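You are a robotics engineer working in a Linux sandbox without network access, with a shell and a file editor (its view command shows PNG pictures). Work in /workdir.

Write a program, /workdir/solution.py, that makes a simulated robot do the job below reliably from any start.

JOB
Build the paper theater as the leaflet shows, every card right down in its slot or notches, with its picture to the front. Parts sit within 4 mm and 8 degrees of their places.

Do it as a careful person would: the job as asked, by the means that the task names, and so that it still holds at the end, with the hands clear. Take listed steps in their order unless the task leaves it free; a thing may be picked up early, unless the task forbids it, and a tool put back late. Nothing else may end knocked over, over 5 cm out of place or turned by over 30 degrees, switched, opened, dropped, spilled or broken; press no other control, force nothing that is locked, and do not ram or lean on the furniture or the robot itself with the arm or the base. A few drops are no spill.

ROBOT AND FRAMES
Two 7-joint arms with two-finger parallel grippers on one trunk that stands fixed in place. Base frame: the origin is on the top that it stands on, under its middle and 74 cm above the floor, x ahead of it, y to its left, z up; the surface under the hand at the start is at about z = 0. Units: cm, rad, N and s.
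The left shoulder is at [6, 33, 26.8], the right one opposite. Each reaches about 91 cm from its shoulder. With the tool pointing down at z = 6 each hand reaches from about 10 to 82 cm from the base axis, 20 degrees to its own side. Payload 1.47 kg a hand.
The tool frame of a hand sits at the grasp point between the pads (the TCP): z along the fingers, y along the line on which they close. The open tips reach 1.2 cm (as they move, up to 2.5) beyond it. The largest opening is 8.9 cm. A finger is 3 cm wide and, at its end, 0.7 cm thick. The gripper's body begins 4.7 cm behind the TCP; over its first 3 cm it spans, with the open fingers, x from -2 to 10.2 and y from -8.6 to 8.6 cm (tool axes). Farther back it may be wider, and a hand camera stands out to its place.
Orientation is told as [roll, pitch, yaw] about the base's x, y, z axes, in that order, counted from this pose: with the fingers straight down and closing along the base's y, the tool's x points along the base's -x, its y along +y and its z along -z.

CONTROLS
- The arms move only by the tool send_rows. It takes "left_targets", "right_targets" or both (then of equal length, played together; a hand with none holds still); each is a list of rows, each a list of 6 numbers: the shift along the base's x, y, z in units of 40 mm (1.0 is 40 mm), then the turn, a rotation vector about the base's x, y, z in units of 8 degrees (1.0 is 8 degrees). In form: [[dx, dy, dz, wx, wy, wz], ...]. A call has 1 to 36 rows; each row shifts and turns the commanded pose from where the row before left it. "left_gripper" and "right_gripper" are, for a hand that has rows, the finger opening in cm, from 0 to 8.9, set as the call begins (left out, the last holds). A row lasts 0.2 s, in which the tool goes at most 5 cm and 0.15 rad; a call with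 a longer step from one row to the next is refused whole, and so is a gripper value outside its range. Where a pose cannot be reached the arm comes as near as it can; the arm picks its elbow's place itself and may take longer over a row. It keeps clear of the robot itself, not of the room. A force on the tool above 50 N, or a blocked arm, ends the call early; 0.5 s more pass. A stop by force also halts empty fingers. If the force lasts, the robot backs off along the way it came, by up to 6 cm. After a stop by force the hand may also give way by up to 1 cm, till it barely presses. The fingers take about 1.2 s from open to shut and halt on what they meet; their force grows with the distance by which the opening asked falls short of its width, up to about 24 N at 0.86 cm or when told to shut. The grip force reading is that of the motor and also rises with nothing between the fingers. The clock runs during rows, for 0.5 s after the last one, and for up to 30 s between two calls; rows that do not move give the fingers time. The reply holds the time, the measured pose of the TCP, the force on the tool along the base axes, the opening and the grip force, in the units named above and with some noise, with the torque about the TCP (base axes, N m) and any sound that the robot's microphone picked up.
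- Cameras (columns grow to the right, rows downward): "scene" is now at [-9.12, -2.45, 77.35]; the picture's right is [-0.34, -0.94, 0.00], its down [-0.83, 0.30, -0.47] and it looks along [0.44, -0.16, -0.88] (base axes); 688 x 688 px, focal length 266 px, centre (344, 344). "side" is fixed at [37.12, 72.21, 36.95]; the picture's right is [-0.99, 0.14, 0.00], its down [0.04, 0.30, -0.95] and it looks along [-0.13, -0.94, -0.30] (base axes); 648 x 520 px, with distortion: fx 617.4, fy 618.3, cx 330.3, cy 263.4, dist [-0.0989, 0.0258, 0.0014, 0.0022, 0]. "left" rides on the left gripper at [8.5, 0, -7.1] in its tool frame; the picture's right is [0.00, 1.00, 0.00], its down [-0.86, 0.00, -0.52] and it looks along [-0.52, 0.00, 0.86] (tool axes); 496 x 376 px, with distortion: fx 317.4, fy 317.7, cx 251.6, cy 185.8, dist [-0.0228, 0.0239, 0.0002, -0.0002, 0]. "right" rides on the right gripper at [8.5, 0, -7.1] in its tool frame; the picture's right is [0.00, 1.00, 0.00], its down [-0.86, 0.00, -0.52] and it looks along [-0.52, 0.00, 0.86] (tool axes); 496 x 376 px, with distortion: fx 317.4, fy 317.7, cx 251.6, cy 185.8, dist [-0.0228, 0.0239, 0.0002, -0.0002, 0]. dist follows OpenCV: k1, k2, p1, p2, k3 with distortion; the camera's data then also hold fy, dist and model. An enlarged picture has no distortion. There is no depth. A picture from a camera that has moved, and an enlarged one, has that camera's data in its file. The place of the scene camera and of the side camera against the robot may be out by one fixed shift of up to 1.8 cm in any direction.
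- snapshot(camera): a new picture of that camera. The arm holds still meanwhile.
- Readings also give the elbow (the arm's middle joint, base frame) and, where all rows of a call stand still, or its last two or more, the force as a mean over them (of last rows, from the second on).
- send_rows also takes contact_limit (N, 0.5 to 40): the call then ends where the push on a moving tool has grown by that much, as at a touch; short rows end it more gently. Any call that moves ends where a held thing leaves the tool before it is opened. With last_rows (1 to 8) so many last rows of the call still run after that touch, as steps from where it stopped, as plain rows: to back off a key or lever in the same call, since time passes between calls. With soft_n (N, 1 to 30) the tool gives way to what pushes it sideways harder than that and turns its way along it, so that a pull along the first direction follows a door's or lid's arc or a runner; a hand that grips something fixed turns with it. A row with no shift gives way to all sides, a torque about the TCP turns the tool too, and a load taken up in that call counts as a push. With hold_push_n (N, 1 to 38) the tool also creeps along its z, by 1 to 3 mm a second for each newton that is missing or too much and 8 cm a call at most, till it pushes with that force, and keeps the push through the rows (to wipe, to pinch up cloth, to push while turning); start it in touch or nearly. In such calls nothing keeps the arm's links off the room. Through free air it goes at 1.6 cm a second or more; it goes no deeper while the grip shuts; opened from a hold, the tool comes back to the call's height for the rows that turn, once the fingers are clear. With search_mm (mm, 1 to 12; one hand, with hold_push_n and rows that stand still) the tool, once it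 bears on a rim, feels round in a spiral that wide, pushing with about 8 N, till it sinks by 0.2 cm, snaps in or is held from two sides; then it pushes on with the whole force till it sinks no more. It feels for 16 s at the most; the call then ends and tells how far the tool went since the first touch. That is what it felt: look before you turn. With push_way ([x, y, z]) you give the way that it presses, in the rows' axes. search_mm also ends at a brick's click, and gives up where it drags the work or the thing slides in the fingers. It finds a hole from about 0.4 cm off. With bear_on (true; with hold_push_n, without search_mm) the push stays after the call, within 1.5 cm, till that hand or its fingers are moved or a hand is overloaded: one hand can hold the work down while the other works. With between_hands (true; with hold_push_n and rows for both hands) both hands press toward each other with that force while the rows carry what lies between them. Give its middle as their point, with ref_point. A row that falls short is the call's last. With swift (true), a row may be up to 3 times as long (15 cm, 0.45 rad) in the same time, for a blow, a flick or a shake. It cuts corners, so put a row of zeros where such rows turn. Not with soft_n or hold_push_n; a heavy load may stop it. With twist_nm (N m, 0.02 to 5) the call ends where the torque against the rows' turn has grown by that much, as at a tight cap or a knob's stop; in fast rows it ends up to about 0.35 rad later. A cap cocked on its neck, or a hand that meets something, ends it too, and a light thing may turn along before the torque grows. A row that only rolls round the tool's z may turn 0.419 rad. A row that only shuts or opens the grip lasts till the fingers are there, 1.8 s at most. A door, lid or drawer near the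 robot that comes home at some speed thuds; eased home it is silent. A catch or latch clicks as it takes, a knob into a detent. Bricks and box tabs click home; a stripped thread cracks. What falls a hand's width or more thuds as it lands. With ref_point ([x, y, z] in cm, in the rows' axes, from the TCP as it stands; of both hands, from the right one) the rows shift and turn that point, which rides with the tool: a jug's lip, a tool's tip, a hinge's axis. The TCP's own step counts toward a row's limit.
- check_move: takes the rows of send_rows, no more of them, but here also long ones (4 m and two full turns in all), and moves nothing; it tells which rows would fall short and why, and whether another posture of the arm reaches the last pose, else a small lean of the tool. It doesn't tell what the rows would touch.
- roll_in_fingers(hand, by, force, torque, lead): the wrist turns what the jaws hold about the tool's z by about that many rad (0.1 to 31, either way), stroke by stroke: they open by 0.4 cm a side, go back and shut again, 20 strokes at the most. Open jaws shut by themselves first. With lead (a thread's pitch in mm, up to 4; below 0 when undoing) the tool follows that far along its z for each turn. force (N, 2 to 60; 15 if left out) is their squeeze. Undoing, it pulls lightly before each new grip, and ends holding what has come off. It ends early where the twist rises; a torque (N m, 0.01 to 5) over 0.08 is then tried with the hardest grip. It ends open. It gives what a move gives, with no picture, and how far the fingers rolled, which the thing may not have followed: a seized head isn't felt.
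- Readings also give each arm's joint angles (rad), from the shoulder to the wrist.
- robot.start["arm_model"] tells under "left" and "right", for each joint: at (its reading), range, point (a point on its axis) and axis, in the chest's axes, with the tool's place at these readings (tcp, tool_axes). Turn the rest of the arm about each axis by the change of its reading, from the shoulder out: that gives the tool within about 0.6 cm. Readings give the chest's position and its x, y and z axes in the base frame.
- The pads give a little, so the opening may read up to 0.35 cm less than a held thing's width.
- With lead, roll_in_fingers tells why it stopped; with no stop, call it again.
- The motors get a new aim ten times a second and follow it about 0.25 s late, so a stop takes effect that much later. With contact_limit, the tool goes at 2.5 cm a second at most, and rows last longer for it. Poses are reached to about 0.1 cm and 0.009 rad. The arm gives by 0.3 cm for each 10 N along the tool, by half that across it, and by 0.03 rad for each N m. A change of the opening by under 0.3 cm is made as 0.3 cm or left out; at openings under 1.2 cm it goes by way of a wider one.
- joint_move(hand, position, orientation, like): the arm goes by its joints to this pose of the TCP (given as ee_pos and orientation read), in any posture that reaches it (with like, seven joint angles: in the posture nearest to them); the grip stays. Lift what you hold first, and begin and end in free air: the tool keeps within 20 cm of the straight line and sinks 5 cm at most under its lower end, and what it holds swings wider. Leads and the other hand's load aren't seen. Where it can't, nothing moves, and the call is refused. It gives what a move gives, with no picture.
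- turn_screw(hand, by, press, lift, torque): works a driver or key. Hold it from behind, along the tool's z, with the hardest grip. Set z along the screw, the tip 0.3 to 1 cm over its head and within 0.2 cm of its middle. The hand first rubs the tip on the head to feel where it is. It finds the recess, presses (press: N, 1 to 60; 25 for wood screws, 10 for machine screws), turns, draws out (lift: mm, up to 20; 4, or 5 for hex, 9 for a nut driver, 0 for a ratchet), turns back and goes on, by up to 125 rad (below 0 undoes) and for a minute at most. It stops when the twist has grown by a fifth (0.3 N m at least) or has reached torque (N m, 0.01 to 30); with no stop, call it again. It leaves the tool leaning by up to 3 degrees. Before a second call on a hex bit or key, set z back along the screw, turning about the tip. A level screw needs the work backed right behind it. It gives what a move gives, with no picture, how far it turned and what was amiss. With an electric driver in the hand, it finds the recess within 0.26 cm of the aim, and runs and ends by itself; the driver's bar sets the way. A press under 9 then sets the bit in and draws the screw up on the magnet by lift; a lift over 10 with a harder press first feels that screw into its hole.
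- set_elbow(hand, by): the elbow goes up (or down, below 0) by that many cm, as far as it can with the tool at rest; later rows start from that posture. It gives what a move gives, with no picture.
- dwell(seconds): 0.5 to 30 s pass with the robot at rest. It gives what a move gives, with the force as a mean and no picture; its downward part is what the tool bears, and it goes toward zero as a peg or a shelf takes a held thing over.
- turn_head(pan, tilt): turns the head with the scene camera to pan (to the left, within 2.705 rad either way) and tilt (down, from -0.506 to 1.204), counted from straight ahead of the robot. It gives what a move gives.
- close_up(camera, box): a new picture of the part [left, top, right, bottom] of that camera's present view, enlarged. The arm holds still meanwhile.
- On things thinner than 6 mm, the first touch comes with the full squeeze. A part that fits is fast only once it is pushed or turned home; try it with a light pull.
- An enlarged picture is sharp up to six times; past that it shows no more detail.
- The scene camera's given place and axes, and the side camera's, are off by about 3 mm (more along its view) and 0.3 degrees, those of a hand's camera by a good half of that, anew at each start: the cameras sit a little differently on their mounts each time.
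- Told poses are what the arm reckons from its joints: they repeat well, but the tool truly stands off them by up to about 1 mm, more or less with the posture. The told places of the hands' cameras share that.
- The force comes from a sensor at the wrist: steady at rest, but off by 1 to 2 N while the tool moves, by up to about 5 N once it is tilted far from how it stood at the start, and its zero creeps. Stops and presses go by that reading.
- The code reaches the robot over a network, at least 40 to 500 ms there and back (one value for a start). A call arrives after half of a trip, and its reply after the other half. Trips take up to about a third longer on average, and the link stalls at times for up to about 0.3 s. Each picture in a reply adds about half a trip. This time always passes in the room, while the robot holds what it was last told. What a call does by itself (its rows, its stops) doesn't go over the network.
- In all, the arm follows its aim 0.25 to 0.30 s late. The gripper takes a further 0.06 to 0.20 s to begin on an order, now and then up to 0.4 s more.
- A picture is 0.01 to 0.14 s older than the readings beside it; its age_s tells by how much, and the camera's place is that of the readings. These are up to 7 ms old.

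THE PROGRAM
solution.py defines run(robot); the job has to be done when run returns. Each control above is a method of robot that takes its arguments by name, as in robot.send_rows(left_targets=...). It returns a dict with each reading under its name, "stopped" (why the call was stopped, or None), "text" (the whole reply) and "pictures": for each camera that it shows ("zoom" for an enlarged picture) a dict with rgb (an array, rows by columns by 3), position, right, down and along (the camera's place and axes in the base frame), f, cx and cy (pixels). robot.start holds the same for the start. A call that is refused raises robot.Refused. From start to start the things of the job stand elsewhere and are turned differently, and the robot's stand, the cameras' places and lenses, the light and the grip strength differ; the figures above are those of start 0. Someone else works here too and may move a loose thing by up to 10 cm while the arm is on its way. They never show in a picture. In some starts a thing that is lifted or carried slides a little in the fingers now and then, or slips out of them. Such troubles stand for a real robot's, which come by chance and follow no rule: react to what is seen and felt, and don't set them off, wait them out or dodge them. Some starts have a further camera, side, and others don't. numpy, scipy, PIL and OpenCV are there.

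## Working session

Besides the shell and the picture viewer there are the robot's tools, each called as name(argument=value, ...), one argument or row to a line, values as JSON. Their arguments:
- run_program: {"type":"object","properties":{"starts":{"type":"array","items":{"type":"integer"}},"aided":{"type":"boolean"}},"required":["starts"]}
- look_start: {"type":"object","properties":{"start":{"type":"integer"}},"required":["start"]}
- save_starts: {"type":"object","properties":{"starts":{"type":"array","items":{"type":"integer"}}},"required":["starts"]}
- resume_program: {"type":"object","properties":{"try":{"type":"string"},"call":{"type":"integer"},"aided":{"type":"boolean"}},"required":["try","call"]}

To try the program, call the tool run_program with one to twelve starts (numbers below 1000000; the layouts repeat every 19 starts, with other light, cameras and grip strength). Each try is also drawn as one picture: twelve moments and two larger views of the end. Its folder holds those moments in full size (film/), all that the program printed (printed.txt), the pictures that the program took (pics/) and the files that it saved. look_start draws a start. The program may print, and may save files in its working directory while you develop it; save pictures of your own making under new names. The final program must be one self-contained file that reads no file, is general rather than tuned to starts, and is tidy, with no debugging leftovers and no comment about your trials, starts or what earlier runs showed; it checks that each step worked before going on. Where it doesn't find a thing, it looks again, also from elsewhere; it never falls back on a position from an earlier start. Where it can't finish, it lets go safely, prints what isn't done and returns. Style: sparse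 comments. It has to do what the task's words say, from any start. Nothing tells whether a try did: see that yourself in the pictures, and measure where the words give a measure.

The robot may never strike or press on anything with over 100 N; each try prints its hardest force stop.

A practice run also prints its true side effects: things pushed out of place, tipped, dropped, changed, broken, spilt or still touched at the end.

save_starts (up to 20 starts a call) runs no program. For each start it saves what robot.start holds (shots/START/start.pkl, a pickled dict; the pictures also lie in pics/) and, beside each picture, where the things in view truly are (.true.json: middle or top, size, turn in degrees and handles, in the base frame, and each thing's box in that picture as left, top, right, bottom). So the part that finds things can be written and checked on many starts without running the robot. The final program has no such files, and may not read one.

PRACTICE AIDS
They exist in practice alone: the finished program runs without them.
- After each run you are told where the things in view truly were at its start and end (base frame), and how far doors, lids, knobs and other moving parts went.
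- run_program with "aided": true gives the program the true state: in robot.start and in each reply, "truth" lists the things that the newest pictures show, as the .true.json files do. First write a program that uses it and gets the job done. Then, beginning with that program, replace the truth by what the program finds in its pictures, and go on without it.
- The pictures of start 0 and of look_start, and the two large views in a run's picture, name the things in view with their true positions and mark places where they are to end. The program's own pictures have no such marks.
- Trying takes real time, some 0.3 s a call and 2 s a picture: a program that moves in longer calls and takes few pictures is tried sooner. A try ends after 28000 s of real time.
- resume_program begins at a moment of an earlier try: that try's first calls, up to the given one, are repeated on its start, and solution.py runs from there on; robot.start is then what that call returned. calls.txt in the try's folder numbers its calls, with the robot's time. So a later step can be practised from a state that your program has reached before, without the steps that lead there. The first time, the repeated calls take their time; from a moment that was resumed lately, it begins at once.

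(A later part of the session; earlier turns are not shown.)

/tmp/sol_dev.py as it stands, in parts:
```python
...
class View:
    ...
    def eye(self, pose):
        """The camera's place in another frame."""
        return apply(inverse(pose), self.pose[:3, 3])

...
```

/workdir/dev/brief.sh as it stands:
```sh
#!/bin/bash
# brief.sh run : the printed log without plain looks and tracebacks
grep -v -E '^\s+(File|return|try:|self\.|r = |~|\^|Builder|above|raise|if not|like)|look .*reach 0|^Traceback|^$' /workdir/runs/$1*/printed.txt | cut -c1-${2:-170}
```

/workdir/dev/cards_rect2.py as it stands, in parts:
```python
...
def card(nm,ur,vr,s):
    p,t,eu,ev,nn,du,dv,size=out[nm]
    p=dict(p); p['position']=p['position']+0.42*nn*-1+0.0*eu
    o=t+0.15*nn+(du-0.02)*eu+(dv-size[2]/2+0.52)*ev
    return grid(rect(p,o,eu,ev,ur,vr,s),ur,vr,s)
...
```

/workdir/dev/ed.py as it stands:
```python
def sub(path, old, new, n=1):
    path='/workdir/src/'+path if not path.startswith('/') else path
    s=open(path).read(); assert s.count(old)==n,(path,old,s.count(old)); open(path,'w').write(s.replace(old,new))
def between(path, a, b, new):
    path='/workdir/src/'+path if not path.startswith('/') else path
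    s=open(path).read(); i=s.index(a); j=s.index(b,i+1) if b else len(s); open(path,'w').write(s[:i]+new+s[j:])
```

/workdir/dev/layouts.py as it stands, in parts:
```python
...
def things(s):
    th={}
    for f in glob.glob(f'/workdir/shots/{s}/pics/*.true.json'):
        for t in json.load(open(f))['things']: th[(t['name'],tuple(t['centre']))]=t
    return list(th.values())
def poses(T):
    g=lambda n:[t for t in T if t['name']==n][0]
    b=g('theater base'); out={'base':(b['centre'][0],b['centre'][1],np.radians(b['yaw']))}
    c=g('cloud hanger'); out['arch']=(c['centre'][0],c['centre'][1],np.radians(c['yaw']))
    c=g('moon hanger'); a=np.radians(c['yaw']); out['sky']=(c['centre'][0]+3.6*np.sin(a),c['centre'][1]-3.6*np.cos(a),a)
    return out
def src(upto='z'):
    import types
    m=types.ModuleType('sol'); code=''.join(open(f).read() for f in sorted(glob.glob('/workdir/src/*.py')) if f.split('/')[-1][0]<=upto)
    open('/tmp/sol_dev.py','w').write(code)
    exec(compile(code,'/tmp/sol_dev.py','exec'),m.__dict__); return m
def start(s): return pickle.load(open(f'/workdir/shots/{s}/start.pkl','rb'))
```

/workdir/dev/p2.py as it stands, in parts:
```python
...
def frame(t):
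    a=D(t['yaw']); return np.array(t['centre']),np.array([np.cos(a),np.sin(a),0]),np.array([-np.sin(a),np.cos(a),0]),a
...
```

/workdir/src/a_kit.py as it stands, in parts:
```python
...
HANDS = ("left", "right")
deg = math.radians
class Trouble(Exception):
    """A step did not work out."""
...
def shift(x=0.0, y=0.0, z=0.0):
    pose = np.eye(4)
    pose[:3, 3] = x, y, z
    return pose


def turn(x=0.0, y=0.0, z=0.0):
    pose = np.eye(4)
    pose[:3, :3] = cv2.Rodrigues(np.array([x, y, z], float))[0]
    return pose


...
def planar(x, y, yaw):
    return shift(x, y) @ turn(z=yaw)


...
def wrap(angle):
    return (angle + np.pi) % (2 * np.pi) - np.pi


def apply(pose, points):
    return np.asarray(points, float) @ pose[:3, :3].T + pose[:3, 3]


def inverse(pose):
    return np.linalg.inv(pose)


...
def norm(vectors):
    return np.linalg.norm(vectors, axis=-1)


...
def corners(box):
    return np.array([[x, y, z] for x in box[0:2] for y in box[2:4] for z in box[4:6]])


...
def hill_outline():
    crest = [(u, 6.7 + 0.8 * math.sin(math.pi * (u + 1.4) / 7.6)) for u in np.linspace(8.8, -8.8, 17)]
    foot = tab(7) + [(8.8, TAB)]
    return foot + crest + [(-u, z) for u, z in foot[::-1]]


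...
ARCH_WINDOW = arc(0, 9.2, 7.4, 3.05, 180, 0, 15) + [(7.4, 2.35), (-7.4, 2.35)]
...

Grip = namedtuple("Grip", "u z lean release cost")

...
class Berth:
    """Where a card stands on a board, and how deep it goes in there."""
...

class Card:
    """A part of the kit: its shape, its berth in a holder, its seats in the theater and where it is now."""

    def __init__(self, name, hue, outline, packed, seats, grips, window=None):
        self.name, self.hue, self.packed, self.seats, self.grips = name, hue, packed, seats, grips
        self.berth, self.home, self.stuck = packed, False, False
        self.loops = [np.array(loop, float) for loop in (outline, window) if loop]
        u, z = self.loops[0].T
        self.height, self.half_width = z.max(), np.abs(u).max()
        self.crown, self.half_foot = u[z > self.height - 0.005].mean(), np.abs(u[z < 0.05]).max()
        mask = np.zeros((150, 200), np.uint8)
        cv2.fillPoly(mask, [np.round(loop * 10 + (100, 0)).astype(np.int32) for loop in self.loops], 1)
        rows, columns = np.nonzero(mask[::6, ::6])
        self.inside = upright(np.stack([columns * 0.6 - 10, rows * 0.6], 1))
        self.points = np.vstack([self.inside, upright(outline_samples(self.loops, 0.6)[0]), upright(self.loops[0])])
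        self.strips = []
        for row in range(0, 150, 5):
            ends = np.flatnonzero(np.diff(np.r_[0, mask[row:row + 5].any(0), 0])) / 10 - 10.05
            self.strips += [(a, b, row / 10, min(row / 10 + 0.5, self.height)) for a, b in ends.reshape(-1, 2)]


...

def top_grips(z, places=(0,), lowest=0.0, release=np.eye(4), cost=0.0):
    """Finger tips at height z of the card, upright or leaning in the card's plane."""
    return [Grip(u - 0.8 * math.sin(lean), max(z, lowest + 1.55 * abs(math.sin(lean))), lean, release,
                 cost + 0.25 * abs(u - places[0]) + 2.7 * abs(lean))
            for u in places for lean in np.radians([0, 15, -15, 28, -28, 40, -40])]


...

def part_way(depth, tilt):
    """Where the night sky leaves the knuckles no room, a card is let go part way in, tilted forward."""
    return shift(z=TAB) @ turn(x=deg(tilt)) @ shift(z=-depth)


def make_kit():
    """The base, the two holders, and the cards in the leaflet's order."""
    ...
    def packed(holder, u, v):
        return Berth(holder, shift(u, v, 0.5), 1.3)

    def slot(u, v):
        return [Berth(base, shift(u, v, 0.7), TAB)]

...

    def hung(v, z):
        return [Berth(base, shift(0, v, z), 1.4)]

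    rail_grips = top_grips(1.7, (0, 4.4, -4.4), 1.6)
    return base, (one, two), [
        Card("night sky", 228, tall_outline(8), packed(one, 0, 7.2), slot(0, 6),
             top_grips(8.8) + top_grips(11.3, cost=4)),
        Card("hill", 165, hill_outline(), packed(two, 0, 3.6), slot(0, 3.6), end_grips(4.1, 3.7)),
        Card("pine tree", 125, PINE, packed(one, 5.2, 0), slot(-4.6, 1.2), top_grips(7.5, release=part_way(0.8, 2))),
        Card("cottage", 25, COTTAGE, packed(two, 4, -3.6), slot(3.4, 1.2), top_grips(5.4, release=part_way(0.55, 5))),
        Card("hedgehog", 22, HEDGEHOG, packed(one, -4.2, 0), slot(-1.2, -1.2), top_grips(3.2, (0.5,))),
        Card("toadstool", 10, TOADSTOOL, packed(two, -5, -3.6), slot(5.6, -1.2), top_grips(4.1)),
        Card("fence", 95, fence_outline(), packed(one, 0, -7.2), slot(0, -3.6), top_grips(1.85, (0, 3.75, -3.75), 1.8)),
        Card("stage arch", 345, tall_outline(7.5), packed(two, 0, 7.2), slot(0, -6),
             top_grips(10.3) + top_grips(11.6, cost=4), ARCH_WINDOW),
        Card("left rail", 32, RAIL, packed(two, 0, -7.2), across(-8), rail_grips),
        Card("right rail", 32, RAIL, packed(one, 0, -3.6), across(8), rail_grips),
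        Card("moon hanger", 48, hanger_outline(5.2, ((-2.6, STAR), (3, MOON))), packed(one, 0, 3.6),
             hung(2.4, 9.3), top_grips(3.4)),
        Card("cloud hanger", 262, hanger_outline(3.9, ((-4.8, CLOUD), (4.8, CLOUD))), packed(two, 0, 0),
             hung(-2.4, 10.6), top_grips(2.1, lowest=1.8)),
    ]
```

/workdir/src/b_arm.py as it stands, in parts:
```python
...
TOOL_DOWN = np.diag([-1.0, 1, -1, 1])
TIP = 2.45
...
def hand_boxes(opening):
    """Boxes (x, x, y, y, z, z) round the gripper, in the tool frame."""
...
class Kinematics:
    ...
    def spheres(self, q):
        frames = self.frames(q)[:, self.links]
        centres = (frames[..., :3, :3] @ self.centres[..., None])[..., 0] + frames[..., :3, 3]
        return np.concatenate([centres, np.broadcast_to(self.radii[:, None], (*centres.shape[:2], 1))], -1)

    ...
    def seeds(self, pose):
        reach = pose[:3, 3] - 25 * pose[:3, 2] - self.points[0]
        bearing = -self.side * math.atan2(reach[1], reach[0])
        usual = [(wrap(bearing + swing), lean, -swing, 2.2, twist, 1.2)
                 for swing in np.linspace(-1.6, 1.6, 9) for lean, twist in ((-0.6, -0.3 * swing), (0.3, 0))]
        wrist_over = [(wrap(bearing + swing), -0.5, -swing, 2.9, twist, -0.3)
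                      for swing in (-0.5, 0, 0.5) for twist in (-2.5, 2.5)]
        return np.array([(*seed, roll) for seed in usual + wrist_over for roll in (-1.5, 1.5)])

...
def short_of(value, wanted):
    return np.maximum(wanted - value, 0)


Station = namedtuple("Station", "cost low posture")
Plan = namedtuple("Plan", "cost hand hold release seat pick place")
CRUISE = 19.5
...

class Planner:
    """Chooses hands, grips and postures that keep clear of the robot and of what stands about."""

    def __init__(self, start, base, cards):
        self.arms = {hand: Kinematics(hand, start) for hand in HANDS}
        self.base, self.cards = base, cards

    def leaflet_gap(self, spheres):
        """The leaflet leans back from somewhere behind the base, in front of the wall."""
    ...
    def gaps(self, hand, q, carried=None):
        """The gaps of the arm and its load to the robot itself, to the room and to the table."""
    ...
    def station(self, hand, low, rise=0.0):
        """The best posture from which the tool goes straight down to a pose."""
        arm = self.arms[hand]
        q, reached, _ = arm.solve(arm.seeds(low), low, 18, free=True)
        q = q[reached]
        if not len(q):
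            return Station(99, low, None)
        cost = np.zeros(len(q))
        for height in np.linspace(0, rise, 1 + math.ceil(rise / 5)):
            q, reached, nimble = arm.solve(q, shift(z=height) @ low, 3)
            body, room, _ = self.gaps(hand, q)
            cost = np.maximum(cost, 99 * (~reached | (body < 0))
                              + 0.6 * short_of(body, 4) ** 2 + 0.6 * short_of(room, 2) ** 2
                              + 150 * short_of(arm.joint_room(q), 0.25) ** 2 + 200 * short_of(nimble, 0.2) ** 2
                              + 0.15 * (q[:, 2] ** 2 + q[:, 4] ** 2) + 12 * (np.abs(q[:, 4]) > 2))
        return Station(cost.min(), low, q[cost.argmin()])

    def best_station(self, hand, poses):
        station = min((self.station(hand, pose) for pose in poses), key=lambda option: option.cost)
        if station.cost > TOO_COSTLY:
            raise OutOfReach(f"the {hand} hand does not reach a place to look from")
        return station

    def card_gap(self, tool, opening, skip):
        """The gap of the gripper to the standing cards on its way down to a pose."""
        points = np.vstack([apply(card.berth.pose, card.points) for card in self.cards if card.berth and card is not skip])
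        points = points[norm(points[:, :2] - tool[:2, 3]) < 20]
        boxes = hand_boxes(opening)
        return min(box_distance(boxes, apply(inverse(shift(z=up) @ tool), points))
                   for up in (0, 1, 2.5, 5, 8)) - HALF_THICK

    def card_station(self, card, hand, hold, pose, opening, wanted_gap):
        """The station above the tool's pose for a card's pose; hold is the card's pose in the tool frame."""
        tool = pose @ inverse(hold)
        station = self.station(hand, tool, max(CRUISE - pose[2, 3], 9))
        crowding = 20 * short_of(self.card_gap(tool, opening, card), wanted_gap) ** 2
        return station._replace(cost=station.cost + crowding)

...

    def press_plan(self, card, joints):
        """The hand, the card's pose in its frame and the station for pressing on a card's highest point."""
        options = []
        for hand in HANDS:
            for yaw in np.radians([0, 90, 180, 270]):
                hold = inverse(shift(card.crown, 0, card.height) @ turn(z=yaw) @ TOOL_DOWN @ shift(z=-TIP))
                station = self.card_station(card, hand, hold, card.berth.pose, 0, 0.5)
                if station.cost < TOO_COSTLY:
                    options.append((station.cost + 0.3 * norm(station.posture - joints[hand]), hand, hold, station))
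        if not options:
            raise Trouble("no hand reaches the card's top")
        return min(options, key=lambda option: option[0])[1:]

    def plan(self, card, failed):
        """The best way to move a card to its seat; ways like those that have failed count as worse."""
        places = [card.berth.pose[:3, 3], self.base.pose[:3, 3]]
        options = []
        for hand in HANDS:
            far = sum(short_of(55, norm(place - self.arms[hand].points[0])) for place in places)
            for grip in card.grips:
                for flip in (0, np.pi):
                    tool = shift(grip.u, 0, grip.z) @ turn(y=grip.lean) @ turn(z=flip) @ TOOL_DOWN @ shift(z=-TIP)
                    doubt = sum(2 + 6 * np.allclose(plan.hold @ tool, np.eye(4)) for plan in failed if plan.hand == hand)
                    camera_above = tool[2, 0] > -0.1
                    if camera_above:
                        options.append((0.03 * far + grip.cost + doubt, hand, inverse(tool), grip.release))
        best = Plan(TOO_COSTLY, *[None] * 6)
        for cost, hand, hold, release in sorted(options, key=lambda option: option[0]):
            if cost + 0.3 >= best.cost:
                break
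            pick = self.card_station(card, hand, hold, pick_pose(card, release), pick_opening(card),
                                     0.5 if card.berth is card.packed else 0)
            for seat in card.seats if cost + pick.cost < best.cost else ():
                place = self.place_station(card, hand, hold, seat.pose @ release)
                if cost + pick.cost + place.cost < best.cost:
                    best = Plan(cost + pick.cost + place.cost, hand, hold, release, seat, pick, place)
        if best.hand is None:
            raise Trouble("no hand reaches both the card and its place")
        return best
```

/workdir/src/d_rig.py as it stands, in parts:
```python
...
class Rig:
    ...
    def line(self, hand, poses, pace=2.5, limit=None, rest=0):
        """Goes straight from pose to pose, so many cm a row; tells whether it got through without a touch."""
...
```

```bash
cd /workdir && export OMP_NUM_THREADS=1 OPENBLAS_NUM_THREADS=1 && mkdir -p bak && cp -r src bak/src_v3 && cat dev/layouts.py && (python3 dev/t_plan.py 0 1 2 3 4 5 6 7 8 9 > /tmp/p1.txt & python3 dev/t_plan.py 10 11 12 13 14 15 16 17 18 > /tmp/p2.txt; wait; cat /tmp/p1.txt /tmp/p2.txt)
```

```text
import sys,json,glob,pickle,numpy as np
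def things(s):
    th={}
    for f in glob.glob(f'/workdir/shots/{s}/pics/*.true.json'):
        for t in json.load(open(f))['things']: th[(t['name'],tuple(t['centre']))]=t
    return list(th.values())
def poses(T):
    g=lambda n:[t for t in T if t['name']==n][0]
    b=g('theater base'); out={'base':(b['centre'][0],b['centre'][1],np.radians(b['yaw']))}
    c=g('cloud hanger'); out['arch']=(c['centre'][0],c['centre'][1],np.radians(c['yaw']))
    c=g('moon hanger'); a=np.radians(c['yaw']); out['sky']=(c['centre'][0]+3.6*np.sin(a),c['centre'][1]-3.6*np.cos(a),a)
    return out
def src(upto='z'):
    import types
    m=types.ModuleType('sol'); code=''.join(open(f).read() for f in sorted(glob.glob('/workdir/src/*.py')) if f.split('/')[-1][0]<=upto)
    open('/tmp/sol_dev.py','w').write(code)
    exec(compile(code,'/tmp/sol_dev.py','exec'),m.__dict__); return m
def start(s): return pickle.load(open(f'/workdir/shots/{s}/start.pkl','rb'))
0 12s niR0 hiL-36 piR0 coR0 toL0 stL0 leL0 riR28 moR15 clL0 
     hedgehog right cost 5.5 pick 3.8 place 1.0 lean 15 u 0.9 camx -1 gaps 0.60 0.15 
     fence right cost 5.8 pick 1.1 place 3.0 lean 15 u 4.2 camx -1 gaps 1.45 -0.06
1 14s niR0 hiL-36 piR-0 coR-0 heR0 toL28 feR-28 stL0 leL28 riR-15 moR0 clR0
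2 10s niR0 hiL36 piR0 coL-0 heR0 toL-0 feL0 stL0 leR0 riR0 moR0 clL0
3 12s niR0 hiL-36 piR0 heR0 toL-28 feL0 stL0 leL-40 riR0 moR0 clL-28 
     cottage left cost 8.0 pick 3.3 place 3.4 lean 28 u 0.8 camx -1 gaps 1.33 -0.10
4 19s piR-0 heL-0 toL-15 stL0 leL-40 riR-40 moR-0 clR0 
     night sky right cost 11.2 pick 0.0 place 7.2 lean -0 u 0.0 camx 1 gaps 4.56 98.85 
     hill left cost 24.4 pick 4.1 place 18.3 lean 24 u 9.8 camx -1 gaps 0.05 -0.15 
     cottage left cost 5.0 pick 1.2 place 3.1 lean 15 u 0.4 camx -1 gaps 1.37 -0.05 
     fence right cost 7.2 pick 1.6 place 3.3 lean -28 u -4.5 camx 1 gaps 1.45 0.16
5 13s niR0 hiR36 piR-0 coL0 heR0 toL0 feR-28 stL0 leL28 riR-28 moR0 clL0
6 15s niR0 hiL-36 piR0 coL-0 heR-0 toL0 stL-0 leL0 riR-28 moR0 clL0 
     fence right cost 8.8 pick 2.5 place 4.0 lean 28 u 4.5 camx -1 gaps 1.45 -0.15
7 14s niR0 hiL-36 piR0 coL0 heR-0 toL0 feR-40 stL0 leL-0 riR-40 moR0 clL0
8 14s niR0 piR-0 coL15 heR0 toL40 feR0 stL0 leL40 riR0 moR0 clL15 
     hill left cost 14.7 pick 8.7 place 4.1 lean 24 u 9.8 camx -1 gaps -0.16 -0.15
9 13s niR0 hiR36 piR0 coL15 heR0 toL-28 feR-15 stL0 leL-40 riL0 moR0 clL0
10 11s niR0 hiL-36 piR-0 coL-0 heR0 toL15 feR-0 stL0 leL28 riR0 moR0 clL0
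11 8s niR0 hiL-36 piR-0 coL0 heR0 toL0 feR0 stL0 leL0 riR0 moR0 clL0
12 15s niR0 hiR36 piR0 coR0 heR0 toL28 feR-28 stL0 leL28 riR-15 moR0 clL-0
13 13s niR-0 hiL36 coL-0 heL0 toL0 feR-15 stL0 leL0 riR-15 moL0 clL0 
     pine tree left cost 8.2 pick 5.5 place 2.6 lean 0 u -0.0 camx -1 gaps 1.83 0.13
14 10s niR0 hiL-36 piR-0 coL-0 heR0 toL-0 feL0 stL0 leL15 riR0 moR0 clL0
15 10s niR0 hiR-36 piR-0 coR0 heR15 toR0 feR15 stR0 leR0 riR15 moR0 clR0
16 11s niR0 hiL-36 piR0 coL15 heR0 toL40 feR0 stL0 leL40 riR0 moR0 clR0
17 9s niR0 hiL-36 piR-0 coL-0 heR0 toL0 feR-0 stL0 leL-15 riR0 moR0 clL0
18 14s niR0 piR0 coR-0 heR-0 toL15 stL0 leL0 riR28 moR0 clL-0 
     hill left cost 5.6 pick 0.1 place 5.1 lean 30 u 9.7 camx -1 gaps 0.52 -0.01 
     fence right cost 6.7 pick 0.4 place 4.0 lean 28 u 4.5 camx -1 gaps 1.45 -0.15
```

```bash
cd /workdir && dev/brief.sh 014_start8 | head -60; dev/brief.sh 014_start8 | tail -22 | cut -c1-200
```

```text
  #6 found theater base (23.20 -5.46 24.26°)
  #6 found holder of the night sky (38.37 -36.22 -65.98°)
  #7 found holder of the stage arch (22.55 21.48 -105.76°)
  camera_fix [-0.048 -0.057 -0.078] [ 2.565 -1.149 -0.572] (23.92 -5.40 23.78°) q1.00 n1162
  head left [ 0.899 -0.019 -0.545] [ 0.238 -0.794 -7.255]
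  camera_fix [-0.049  0.232 -0.422] [ 4.082 -1.427 -0.525] (23.93 -5.44 24.01°) q1.00 n1194
  head right [ 0.881 -0.045 -0.539] [ 0.31  -0.678 -3.231]
== night sky #43 t60 right cost 0.0 lean 0 u -0.0
  #46 look (38.47 -35.22 -66.08°) q0.98 n70 reach 1.5 d(-0.87 0.50 -0.10°)
  #55 show q0.95 d [0.113 0.214] -0.24°
    #61 line STOP z2.46 err [-0.02  0.05  0.41] [ 4.  3. -3.] F [0.3, 0.1, -1.2] 0.29 3.5
    #63 line STOP z2.76 err [-0.04  0.09  0.71] [ 2.  7. -3.] F [0.8, 0.3, 0.4] 0.29 3.5
    #65 line STOP z2.75 err [0.02 0.02 0.7 ] [ 2.  7. -3.] F [0.2, 0.2, 0.6] 0.29 3.5
    #67 line ok   z2.04 err [-0.06 -0.01 -0.01] [ 2.  5. -3.] F [0.3, 0.0, -0.6] 0.29 3.5
    #68 line STOP z1.97 err [-0.16  0.05  1.57] [  2. -23.  -2.] F [0.3, 0.2, -0.6] 0.29 8
    #70 line STOP z2.58 err [-0.27  0.06  0.54] [ 2. 32. -3.] F [-0.4, -0.2, 0.7] 0.29 3.5
    #72 line STOP z2.58 err [-0.18  0.06  0.54] [ 2. 29. -3.] F [0.3, -0.2, 0.4] 0.29 3.5
    #74 line STOP z2.59 err [-0.19  0.03  0.55] [ 1. 29. -3.] F [0.0, -0.3, 0.4] 0.29 3.5
   ! #75 feed_in: Trouble the card does not go in
  #79 show q0.96 d [0.083 0.219] -0.12°
    #85 line ok   z2.04 err [ 0.01  0.04 -0.01] [3. 0. 0.] F [0.5, -0.5, -0.5] 0.29 3.5
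    #86 line STOP z0.91 err [0.04 0.03 0.51] [-2. -0. -2.] F [0.7, -0.6, 0.5] 0.29 8
  fed 0.21
== hill #89 t156 left cost 6.9 lean -36 u -9.7
  #94 look (23.41 21.42 -106.21°) q1.00 n104 reach 1.5 d(-0.18 0.84 -0.45°)
  #103 show q1.00 d [-0.027  0.201] 0.24°
    #110 line ok   z2.00 err [ 0.05 -0.01 -0.05] [-4.  1.  1.] F [0.0, 1.0, -0.7] 0.29 3.5
    #111 line STOP z0.89 err [0.01 0.04 0.49] [ 2. -1. -3.] F [-0.2, 1.5, 0.0] 0.29 8
  fed 0.19
  press with right yaw -90 cost 0.0
    #122 line STOP z10.63 err [ 0.06  0.05 -0.58] [ 2. -0. -0.] F [-0.2, 0.1, 0.8] 0.0 4
  pressed -0.02
== pine tree #124 t240 right cost 0.6 lean -0 u 0.0
  #136 show q1.00 d [0.131 0.206] 0.12°
    #142 line ok   z1.36 err [ 0.05  0.01 -0.04] [-3. -2.  3.] F [0.4, -0.2, 0.0] 0.29 8
  fed -0.04
  press with right yaw 180 cost 0.0
    #150 line STOP z12.43 err [ 0.04 -0.03 -0.58] [ 2. -0. -5.] F [0.2, -0.2, 0.8] 0.0 4
  pressed -0.02
== cottage #152 t302 left cost 4.1 lean 15 u 0.4
  #166 show q1.00 d [ 0.118 -0.279] -0.89°
    #172 line STOP z1.93 err [0.04 0.01 0.28] [ 3. -1.  3.] F [0.1, 0.2, 0.2] 0.32 8
    #174 line ok   z1.87 err [-0.02 -0.09  0.22] [-2.  1.  3.] F [0.4, -0.8, 3.1] 0.29 8
  fed 0.22
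  press with left yaw 90 cost 0.0
    #182 line STOP z10.83 err [ 0.1  -0.02 -0.58] [-3.  2.  3.] F [0.8, 0.3, 0.3] 0.0 4
  pressed -0.02
== hedgehog #184 t378 right cost 0.0 lean 0 u 0.5
  #198 show q0.95 d [-0.013  0.218] 0.11°
    #204 line STOP z0.92 err [0.02 0.02 0.52] [-5. -2.  4.] F [-0.2, -0.2, 0.6] 0.29 8
  fed 0.22
== toadstool #207 t427 left cost 2.5 lean 40 u 1.1
   REFUSED #219 joint_move left [ 0.76 -0.01  0.01  1.83  0.34  1.68 -0.82] it found no way there; nothing moved
  #223 show q1.00 d [-0.263 -0.463] 1.49°
    #229 line STOP z2.27 err [ 0.03 -0.04  1.87] [-2.  3. -2.] F [0.5, 0.0, -0.5] 0.32 8
    #231 line STOP z0.90 err [ 0.01 -0.08  0.5 ] [ 3.  2. -3.] F [0.9, -0.3, 0.1] 0.29 8
  fed 0.20
== fence #234 t485 right cost 0.3 lean 0 u -0.0
  #248 show q0.54 d [-0.048  0.294] 0.22°
    #254 line ok   z2.08 err [0.01 0.02 0.03] [ 0. -2.  1.] F [0.5, -0.1, 0.2] 0.29 3.5
   ! #379 transfer: Trouble the card has dropped
   ! #379 transfer: Trouble the card has dropped
   ! #379 transfer: Trouble the card has dropped
   ! #379 transfer: Trouble the card has dropped
   ! #379 transfer: Trouble the card has dropped
GAVE UP the card has dropped
TRUTH bad=1: night 0.03 0.00 0.00 y0 t0 | hill 0.06 -0.02 0.05 y0 t0 | pine -0.02 -0.03 -0.05 y-1 t1 | cottage -0.05 -0.06 0.05 y0 t0 | hedgehog -0.09 0.02 -0.00 y0 t0 | 
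.                                                                                                                                                                         
.                                                                                                                                                                         
.                                                                                                                                                                         
.                                                                                                                                                                         
.                                                                                                                                                                         
.                                                                                                                                                                         
.                                                                                                                                                                         
.                                                                                                                                                                         
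.                                                                                                                                                                         
.                                                                                                                                                                         
.                                                                                                                                                                         
.                                                                                                                                                                         
.                                                                                                                                                                         
.                                                                                                                                                                         
END t790 calls 380 pics 84 cpu 18
```

```bash
cd /workdir && cat dev/mont.py && ls shots/3/pics && python3 - <<'E'
import cv2,numpy as np,glob
ims=[]
for s in range(19):
    im=cv2.imread(glob.glob(f'shots/{s}/pics/000_scene.png')[0])[130:520,110:580]
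    im=cv2.resize(im,(376,312),interpolation=cv2.INTER_AREA); cv2.putText(im,str(s),(5,20),0,0.7,(0,0,255),2); ims.append(im)
ims.append(np.zeros_like(ims[0]))
cv2.imwrite('/tmp/m.png',np.vstack([np.hstack(ims[i:i+5]) for i in range(0,20,5)]))
E
```

```text
import sys,cv2,numpy as np,glob
# mont.py out cols scale files...
def mont(fs,cols,h=None):
    ims=[]
    for f in fs:
        im=cv2.imread(f) if isinstance(f,str) else f
        if h: im=cv2.resize(im,(int(im.shape[1]*h/im.shape[0]),h),interpolation=cv2.INTER_AREA if h<im.shape[0] else cv2.INTER_CUBIC)
        if isinstance(f,str): cv2.putText(im,f.split('/')[-1][:-4],(4,16),0,.5,(0,255,255),1)
        ims.append(im)
    H=max(i.shape[0] for i in ims); W=max(i.shape[1] for i in ims)
    rows=(len(ims)+cols-1)//cols
    g=np.zeros((rows*H,cols*W,3),np.uint8)
    for k,im in enumerate(ims): g[k//cols*H:k//cols*H+im.shape[0],k%cols*W:k%cols*W+im.shape[1]]=im
    return g
if __name__=='__main__':
    cv2.imwrite(sys.argv[1],mont(sys.argv[4:],int(sys.argv[2]),int(sys.argv[3]) or None))
000_left.json
000_left.png
000_left.true.json
000_right.json
000_right.png
000_right.true.json
000_scene.json
000_scene.png
000_scene.true.json
000_side.json
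000_side.png
000_side.true.json
```

View /tmp/m.png

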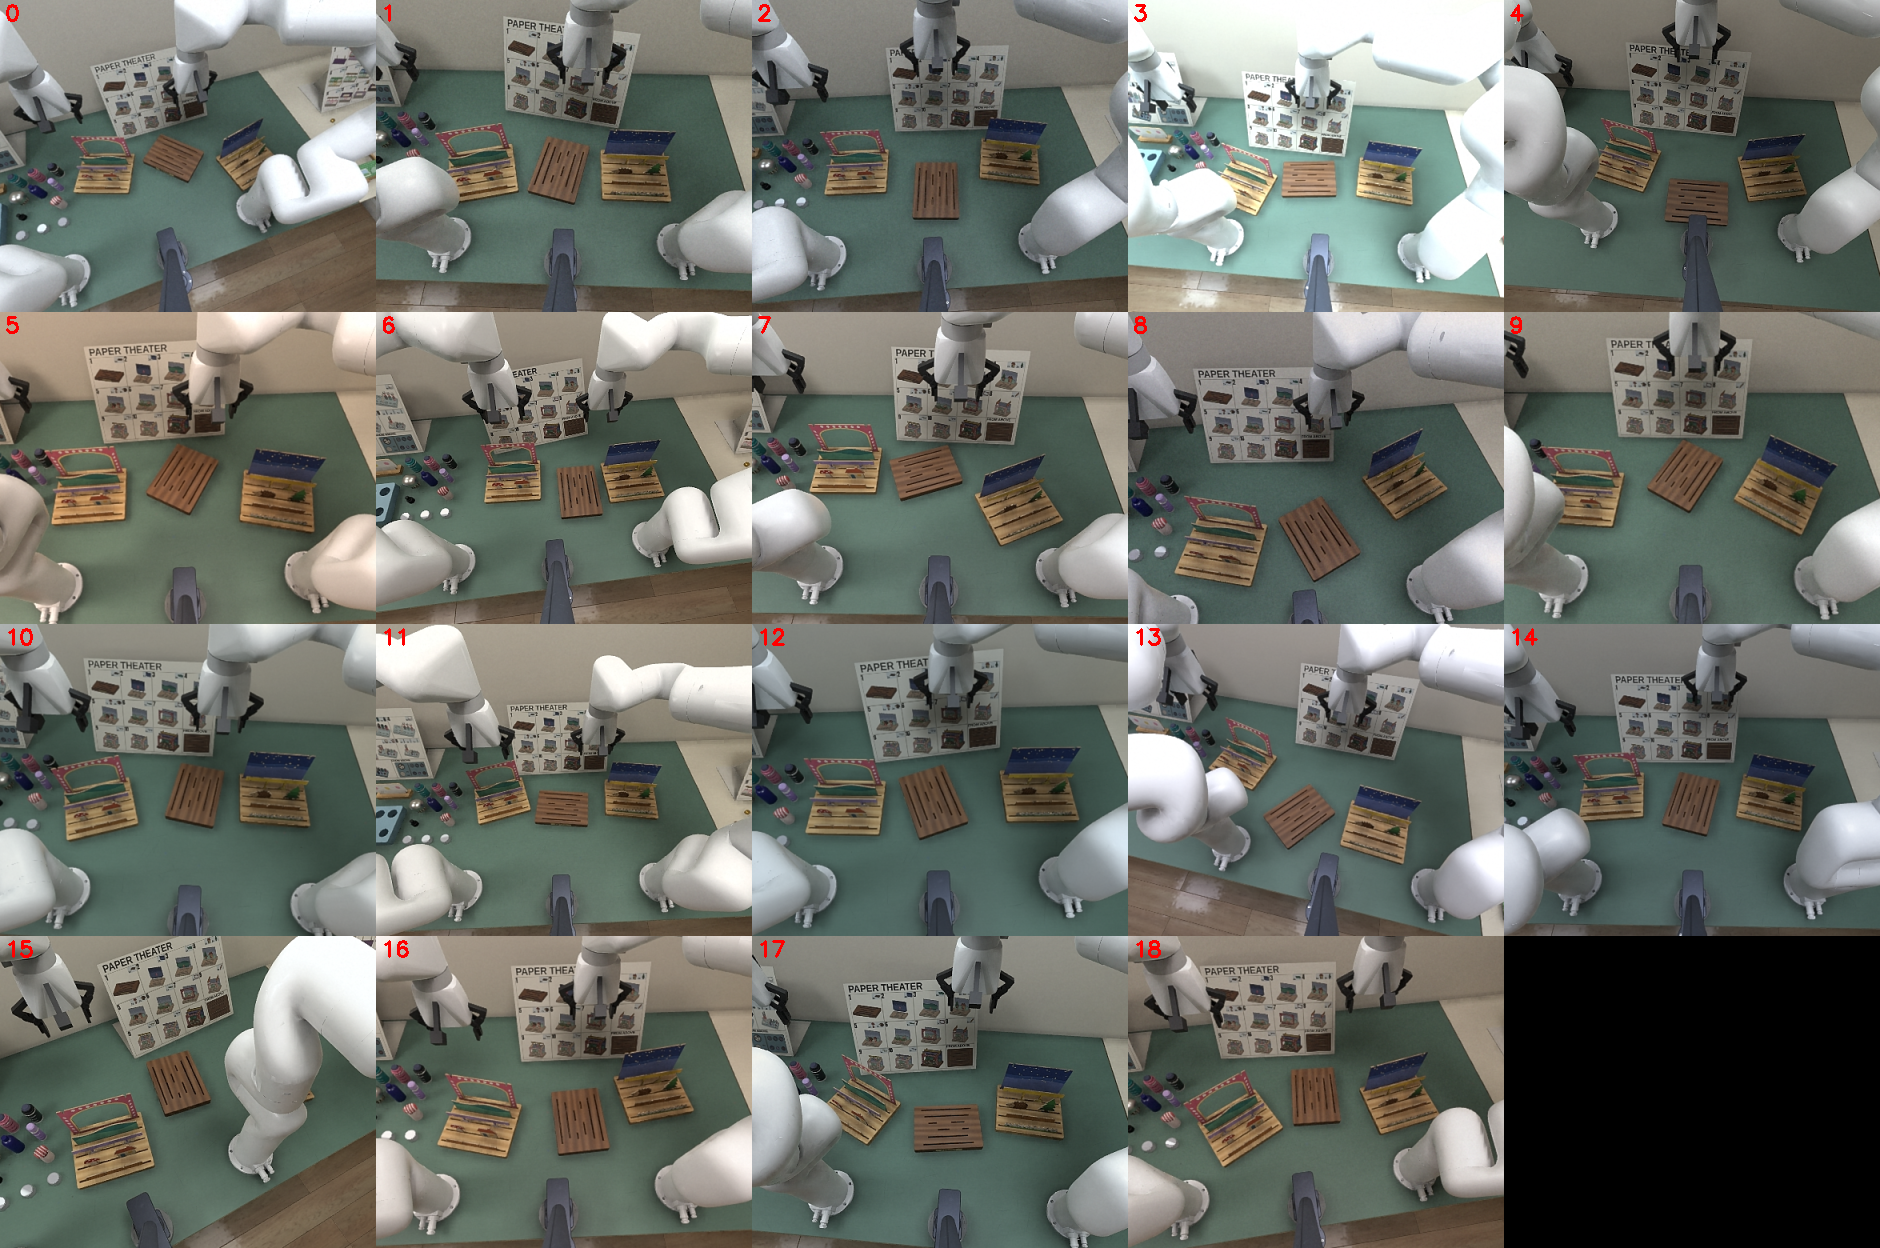

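```bash
cd /workdir && export OMP_NUM_THREADS=1 OPENBLAS_NUM_THREADS=1 && python3 - <<'E'
import sys; sys.path.insert(0,'dev')
from ed import *
sub('a_kit.py','Grip = namedtuple("Grip", "u z lean release cost")','Grip = namedtuple("Grip", "u z lean cost")')
between('a_kit.py','class Card:','        self.loops =','''class Card:
    """A part of the kit: its shape, its berths in the holders and in the theater, and where it is now."""

    def __init__(self, name, hue, outline, rests, seats, grips, releases=(np.eye(4),), window=None):
        self.name, self.hue, self.rests, self.seats = name, hue, rests, seats
        self.grips, self.releases = grips, releases
        self.berth, self.home = rests[0], False
''')
between('a_kit.py','def top_grips','def part_way','''def top_grips(z, places=(0,), lowest=0.0, cost=0.0):
    """Finger tips at height z of the card, upright or leaning in the card's plane."""
    return [Grip(u - 0.8 * math.sin(lean), max(z, lowest + 1.55 * abs(math.sin(lean))), lean,
                 cost + 0.25 * abs(u - places[0]) + 2.7 * abs(lean))
            for u in places for lean in np.radians([0, 15, -15, 28, -28, 40, -40])]


def end_grips(height_left, height_right):
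    """Leaning grips at a card's ends, which keep the knuckles beside a taller neighbour."""
    return [Grip(side * u, z, side * deg(lean), cost)
            for u, lean, cost in ((8.3, 36, 0), (7.8, 45, 0.5), (8.5, 30, 0.35), (8.8, 24, 2))
            for side, z in ((-1, height_left), (1, height_right))]


''')
sub('a_kit.py','return Berth(holder, shift(u, v, 0.5), 1.3)','return [Berth(holder, shift(u, v, 0.5), 1.3)]')
sub('a_kit.py','''        Card("hill", 165, hill_outline(), packed(two, 0, 3.6), slot(0, 3.6), end_grips(4.1, 3.7)),''',
'''        Card("hill", 165, hill_outline(), packed(two, 0, 3.6) + packed(one, 0, 7.2), slot(0, 3.6),
             end_grips(4.1, 3.7) + top_grips(6.7, (2.4,), cost=1), (np.eye(4), part_way(0.45, 7))),''')
sub('a_kit.py','top_grips(7.5, release=part_way(0.8, 2))','top_grips(7.5), [part_way(0.8, 2)]')
sub('a_kit.py','top_grips(5.4, release=part_way(0.55, 5))','top_grips(5.4), [part_way(0.55, 5)]')
sub('a_kit.py','cost=4), ARCH_WINDOW)','cost=4), window=ARCH_WINDOW)')

sub('b_arm.py','''        wrist_over = [(wrap(bearing + swing), -0.5, -swing, 2.9, twist, -0.3)
                      for swing in (-0.5, 0, 0.5) for twist in (-2.5, 2.5)]
        return np.array([(*seed, roll) for seed in usual + wrist_over for roll in (-1.5, 1.5)])''','''        return np.array([(*seed, roll) for seed in usual for roll in (-1.5, 1.5)])''')
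sub('b_arm.py','''99 * (~reached | (body < 0))''','''99 * (~reached | (body < 0) | (np.abs(q[:, 4]) > 2))''')
sub('b_arm.py',''' + 12 * (np.abs(q[:, 4]) > 2))''',''')''')
between('b_arm.py','Plan = namedtuple','class Planner','''Landing = namedtuple("Landing", "cost berth release station")
Plan = namedtuple("Plan", "cost hand hold pick landing")
CRUISE = 19.5
TOO_COSTLY = 40
DETOUR = 9
PARKED = np.array([-1.25, -0.55, 0, 1.95, 0, 1.74, 0])
RELEASE_OPENING = 0.8


def by_cost(option):
    return option.cost


def pick_opening(card):
    """Wide enough for a card that leans in its holder."""
    return 0.95 + 0.07 * card.height


def holding(grip, flip):
    """The card's pose in the frame of a tool that has this grip."""
    return inverse(shift(grip.u, 0, grip.z) @ turn(y=grip.lean) @ turn(z=flip) @ TOOL_DOWN @ shift(z=-TIP))


''')
sub('b_arm.py','key=lambda option: option.cost)','key=by_cost)')
between('b_arm.py','    def card_station','    def press_plan','''    def card_station(self, card, hand, hold, pose, opening, wanted_gap, limit=TOO_COSTLY):
        """The station above the tool's pose for a card's pose; hold is the card's pose in the tool frame."""
        tool = pose @ inverse(hold)
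        crowding = 20 * short_of(self.card_gap(tool, opening, card), wanted_gap) ** 2
        if crowding > limit:
            return Station(99, tool, None)
        station = self.station(hand, tool, max(CRUISE - pose[2, 3], 9))
        return station._replace(cost=station.cost + crowding)

    def landing(self, card, hand, hold, rests, limit=TOO_COSTLY):
        """The best berth for a card held so: a seat, or else a rest in a holder, where it can be taken anew."""
        best = Landing(limit, None, None, None)
        choices = ([(0, seat, release) for seat in card.seats for release in card.releases]
                   + [(DETOUR, rest, np.eye(4)) for rest in rests])
        for cost, berth, release in choices:
            pose = berth.pose @ release
            lowest = min(apply(pose @ inverse(hold), corners(box))[:, 2].min() for box in hand_boxes(RELEASE_OPENING))
            gap = self.card_gap(pose @ inverse(hold), RELEASE_OPENING, card)
            if cost < best.cost and lowest > berth.board.top + 0.05 and gap > DEEPEST_TOUCH:
                station = self.card_station(card, hand, hold, pose, RELEASE_OPENING, 0.3, best.cost - cost)
                best = min(best, Landing(cost + station.cost + release[2, 3], berth, release, station), key=by_cost)
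        return best

''')
between('b_arm.py','    def plan(self',None,'''    def plan(self, card, failed):
        """The best way to take a card from its holder; ways like those that have failed count as worse."""
        places = [card.berth.pose[:3, 3], self.base.pose[:3, 3]]
        options = []
        for hand in HANDS:
            far = sum(short_of(55, norm(place - self.arms[hand].points[0])) for place in places)
            for grip in card.grips:
                for flip in (0, np.pi):
                    hold = holding(grip, flip)
                    doubt = sum(2 + 6 * np.allclose(plan.hold, hold) for plan in failed if plan.hand == hand)
                    camera_above = hold[0, 2] > -0.1
                    if camera_above:
                        options.append((0.03 * far + grip.cost + doubt, hand, hold))
        best = Plan(TOO_COSTLY, *[None] * 4)
        for cost, hand, hold in sorted(options, key=lambda option: option[0]):
            if cost + 0.3 >= best.cost:
                break
            pick = self.card_station(card, hand, hold, card.berth.pose, pick_opening(card), 0.5, best.cost - cost)
            cost += pick.cost
            if cost < best.cost:
                landing = self.landing(card, hand, hold, card.rests[card.rests.index(card.berth) + 1:], best.cost - cost)
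                if landing.berth:
                    best = Plan(cost + landing.cost, hand, hold, pick, landing)
        if best.hand is None:
            raise Trouble("no hand reaches both the card and its place")
        return best
''')
sub('b_arm.py','DETOUR = 9\n','DETOUR = 9\nDEEPEST_TOUCH = -0.5\n')
E
cat > dev/t_plan.py <<'E'
import sys,time; sys.path.insert(0,'/workdir/dev')
from layouts import *
S=src('b'); np.set_printoptions(precision=2,suppress=True,linewidth=200)
def setup(s):
    base,H,C=S.make_kit(); P=S.Planner(start(s),base,C); B=dict(base=base,sky=H[0],arch=H[1])
    for k,v in poses(things(s)).items(): B[k].pose=S.planar(*v)
    return B,C,P
if __name__=='__main__':
  for s in map(int,sys.argv[1:]):
    B,C,P=setup(s)
    t=time.time(); line=[]
    for c in C:
      while c.berth not in c.seats:
        try: p=P.plan(c,[])
        except S.Trouble as e: line.append(c.name+' FAIL'); c.berth=c.seats[0]; continue
        tool=np.linalg.inv(p.hold); lean=np.degrees(np.arctan2(-tool[0,2],-tool[2,2])); L=p.landing
        g=P.card_gap(p.pick.low,S.pick_opening(c),c),P.card_gap(L.station.low,.8,c)
        if p.cost>6 or min(g)<0 or c.berth is not c.rests[0]:
            line.append('\n     %s %s cost %.1f pick %.1f place %.1f lean %.0f u %.1f camx %.0f gaps %.2f %.2f %s'%(c.name,p.hand,p.cost,p.pick.cost,L.station.cost,lean,tool[0,3],tool[0,0],*g,'' if L.berth in c.seats else 'RELAY'))
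        else: line.append('%s%s%.0f'%(c.name[:2],p.hand[0].upper(),lean))
        c.berth=L.berth
    print(s,'%.0fs'%(time.time()-t),' '.join(sorted(line,key=lambda l:l[0]=='\n')),flush=True)
E
(python3 dev/t_plan.py 0 1 2 3 4 5 6 7 8 9 > /tmp/p1.txt & python3 dev/t_plan.py 10 11 12 13 14 15 16 17 18 > /tmp/p2.txt; wait; cat /tmp/p1.txt /tmp/p2.txt)
```

```text
0 7s niR0 hiL-36 piR0 heR15 toL0 stL0 leL0 riR28 moR15 clL0 
     cottage right cost 3.3 pick 0.0 place 2.2 lean 0 u -0.0 camx -1 gaps 1.42 -0.03  
     fence right cost 5.8 pick 1.1 place 3.0 lean 15 u 4.2 camx -1 gaps 1.45 -0.06 
1 9s niR0 hiL-36 piR-0 heR0 toL28 feR-28 stL0 leL28 riR-15 moR0 clR0 
     cottage right cost 3.8 pick 0.4 place 2.2 lean -0 u 0.0 camx 1 gaps 1.42 -0.03 
2 4s niR0 hiL36 piR0 heR0 toL-0 feL0 stL0 leR0 riR0 moR0 clL0 
     cottage left cost 3.2 pick 0.0 place 2.2 lean -0 u 0.0 camx 1 gaps 1.42 -0.03 
3 6s niR0 hiL-36 piR0 heR0 toL-28 feL0 stL0 leL-40 riR0 moR0 clL-28 
     cottage left cost 8.9 pick 3.3 place 3.4 lean 28 u 0.8 camx -1 gaps 1.33 -0.10 
4 15s piR-0 heL-0 toL-15 stL0 leL-40 riR-40 moR-0 clR0 
     night sky right cost 11.2 pick 0.0 place 7.2 lean -0 u 0.0 camx 1 gaps 4.56 98.85  
     hill left cost 9.6 pick 0.0 place 0.5 lean -36 u -9.7 camx 1 gaps 0.79 1.60 RELAY 
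     hill right cost 6.8 pick 0.0 place 4.7 lean -0 u 2.4 camx 1 gaps 1.43 -0.11  
     cottage left cost 6.0 pick 1.2 place 3.1 lean 15 u 0.4 camx -1 gaps 1.37 -0.05  
     fence right cost 7.2 pick 1.6 place 3.3 lean -28 u -4.5 camx 1 gaps 1.45 0.16 
5 7s niR0 hiR36 piR-0 heR0 toL0 feR-28 stL0 leL28 riR-28 moR0 clL0 
     cottage left cost 3.5 pick 0.3 place 2.2 lean 0 u -0.0 camx -1 gaps 1.42 -0.03 
6 8s niR0 hiL-36 piR0 heR-0 toL0 stL-0 leL0 riR-28 moR0 clL0 
     cottage left cost 3.2 pick 0.0 place 2.2 lean -0 u 0.0 camx 1 gaps 1.42 -0.03  
     fence right cost 8.8 pick 2.5 place 4.0 lean 28 u 4.5 camx -1 gaps 1.45 -0.15 
7 8s niR0 hiL-36 piR0 heR-0 toL0 feR-40 stL0 leL-0 riR-40 moR0 clL0 
     cottage left cost 3.2 pick 0.0 place 2.2 lean 0 u -0.0 camx -1 gaps 1.42 -0.03 
8 9s niR0 piR-0 heR0 toL40 feR0 stL0 leL40 riR0 moR0 clL15 
     hill left cost 9.1 pick 0.1 place 0.0 lean -36 u -9.7 camx 1 gaps 0.79 1.60 RELAY 
     hill right cost 6.3 pick 0.8 place 3.4 lean -0 u 2.4 camx 1 gaps 1.43 -0.11  
     cottage left cost 5.0 pick 0.9 place 2.5 lean 15 u 0.4 camx -1 gaps 1.37 -0.05 
9 8s niR0 hiR36 piR0 heR0 toL-28 feR-15 stL0 leL-40 riL0 moR0 clL0 
     cottage left cost 4.9 pick 0.7 place 2.5 lean 15 u 0.4 camx -1 gaps 1.37 -0.05 
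10 6s niR0 hiL-36 piR-0 heR0 toL15 feR-0 stL0 leL28 riR0 moR0 clL0 
     cottage left cost 3.5 pick 0.3 place 2.2 lean -0 u 0.0 camx 1 gaps 1.42 -0.03 
11 4s niR0 hiL-36 piR-0 heR0 toL0 feR0 stL0 leL0 riR0 moR0 clL0 
     cottage left cost 3.2 pick 0.0 place 2.2 lean 0 u -0.0 camx -1 gaps 1.42 -0.03 
12 9s niR0 hiL36 piR0 heR0 toL28 feR-28 stL0 leL28 riR-15 moR0 clL-0 
     cottage right cost 3.9 pick 0.5 place 2.2 lean 0 u -0.0 camx -1 gaps 1.42 -0.03 
13 7s niR-0 hiL36 heL0 toL0 feR-15 stL0 leL0 riR-15 moL0 clL0 
     pine tree left cost 8.9 pick 5.5 place 2.6 lean 0 u -0.0 camx -1 gaps 1.83 0.13  
     cottage left cost 3.2 pick 0.0 place 2.2 lean -0 u 0.0 camx 1 gaps 1.42 -0.03 
14 5s niR0 hiL-36 piR-0 heR0 toL-0 feL0 stL0 leL15 riR0 moR0 clL0 
     cottage left cost 3.2 pick 0.0 place 2.2 lean -0 u 0.0 camx 1 gaps 1.42 -0.03 
15 5s niR0 hiR-30 piR-0 heR15 toR0 feR15 stR0 leR0 riR15 moR0 clR0 
     cottage right cost 3.2 pick 0.0 place 2.2 lean 0 u -0.0 camx -1 gaps 1.42 -0.03 
16 5s niR0 hiL-36 piR0 heR0 toL40 feR0 stL0 leL40 riR0 moR0 clR0 
     cottage left cost 4.4 pick 0.2 place 2.5 lean 15 u 0.4 camx -1 gaps 1.37 -0.05 
17 4s niR0 hiL-36 piR-0 heR0 toL0 feR-0 stL0 leL-15 riR0 moR0 clL0 
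     cottage left cost 3.8 pick 0.6 place 2.2 lean -0 u 0.0 camx 1 gaps 1.42 -0.03 
18 8s niR0 hiL30 piR0 heR-0 toL15 stL0 leL0 riR28 moR0 clL-0 
     cottage right cost 3.2 pick 0.0 place 2.2 lean -0 u 0.0 camx 1 gaps 1.42 -0.03  
     fence right cost 6.7 pick 0.4 place 4.0 lean 28 u 4.5 camx -1 gaps 1.45 -0.15 
```

```bash
cd /workdir && export OMP_NUM_THREADS=1 OPENBLAS_NUM_THREADS=1 && python3 - <<'E'
import sys; sys.path.insert(0,'dev')
from ed import *
sub('b_arm.py','DEEPEST_TOUCH = -0.5','DEEPEST_TOUCH = -0.25')
from t_plan import *
B,C,P=setup(11)
for x,y,z,t in ((28,0,31,28),(16,10,29,28),(14,8,29,28),(14,12,29,30),(16,6,28,35),(12,10,28,35),(18,8,28,35),(16,0,29,30),(14,4,27,35)):
    out=[]
    for hand,side in (('left',1),('right',-1)):
        for yaw in (np.pi/2,-np.pi/2):
            az=np.arctan2(side*y,x+9)
            pose=S.shift(x,side*y,z)@S.turn(z=az)@S.turn(y=S.deg(t))@S.turn(z=yaw)@S.TOOL_DOWN
            st=P.station(hand,pose)
            if st.posture is None: out.append('none'); continue
            sp=P.arms[hand].spheres(st.posture[None])[0]; L=P.arms[hand].links
            hold=S.holding(C[0].grips[0],0); pts=S.apply(pose@hold,C[0].points[::7]); eye=np.array([-9,-2,77.])
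            d=pts-eye; d/=S.norm(d)[:,None]; a=sp[L<7]; r=a[:,:3]-eye; clear=(S.norm(np.cross(r[:,None],d[None]))-a[:,3:]).min()
            g=P.gaps(hand,st.posture[None],S.apply(hold,C[0].points[::5]))
            out.append('%.1f/c%.1f/b%.1f/h%.0f'%(st.cost,clear,g[0][0],g[2][0]))
    print(x,y,z,t,out)
E
```

```text
28 0 31 28 ['0.0/c12.2/b15.4/h21', '0.0/c12.3/b15.4/h21', '0.0/c11.6/b15.4/h21', '0.0/c11.9/b15.4/h21']
16 10 29 28 ['0.0/c7.2/b9.0/h19', '0.0/c7.1/b9.0/h19', '0.0/c8.1/b9.0/h19', '0.0/c8.2/b9.0/h19']
14 8 29 28 ['0.0/c7.7/b8.2/h19', '0.0/c7.7/b8.2/h19', '0.0/c8.9/b8.2/h19', '0.0/c8.9/b8.2/h19']
14 12 29 30 ['0.0/c3.5/b6.7/h19', '0.0/c3.6/b5.5/h19', '0.0/c4.8/b5.5/h19', '0.0/c4.7/b6.7/h19']
16 6 28 35 ['0.0/c10.9/b7.9/h19', '0.0/c10.8/b7.9/h19', '0.0/c11.7/b7.9/h19', '0.0/c11.7/b7.9/h19']
12 10 28 35 ['0.0/c4.0/b7.3/h19', '0.0/c3.9/b6.7/h19', '0.0/c5.3/b6.7/h19', '0.0/c5.3/b7.3/h19']
18 8 28 35 ['0.0/c10.5/b9.4/h19', '0.0/c10.3/b9.4/h19', '0.0/c11.3/b9.4/h19', '0.0/c11.4/b9.4/h19']
16 0 29 30 ['0.0/c11.0/b8.3/h19', '0.0/c11.0/b8.3/h19', '0.0/c11.0/b8.3/h19', '0.0/c11.0/b8.3/h19']
14 4 27 35 ['0.0/c11.4/b6.0/h18', '0.0/c11.5/b6.0/h18', '0.0/c11.3/b6.0/h18', '0.0/c11.4/b6.0/h18']
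```

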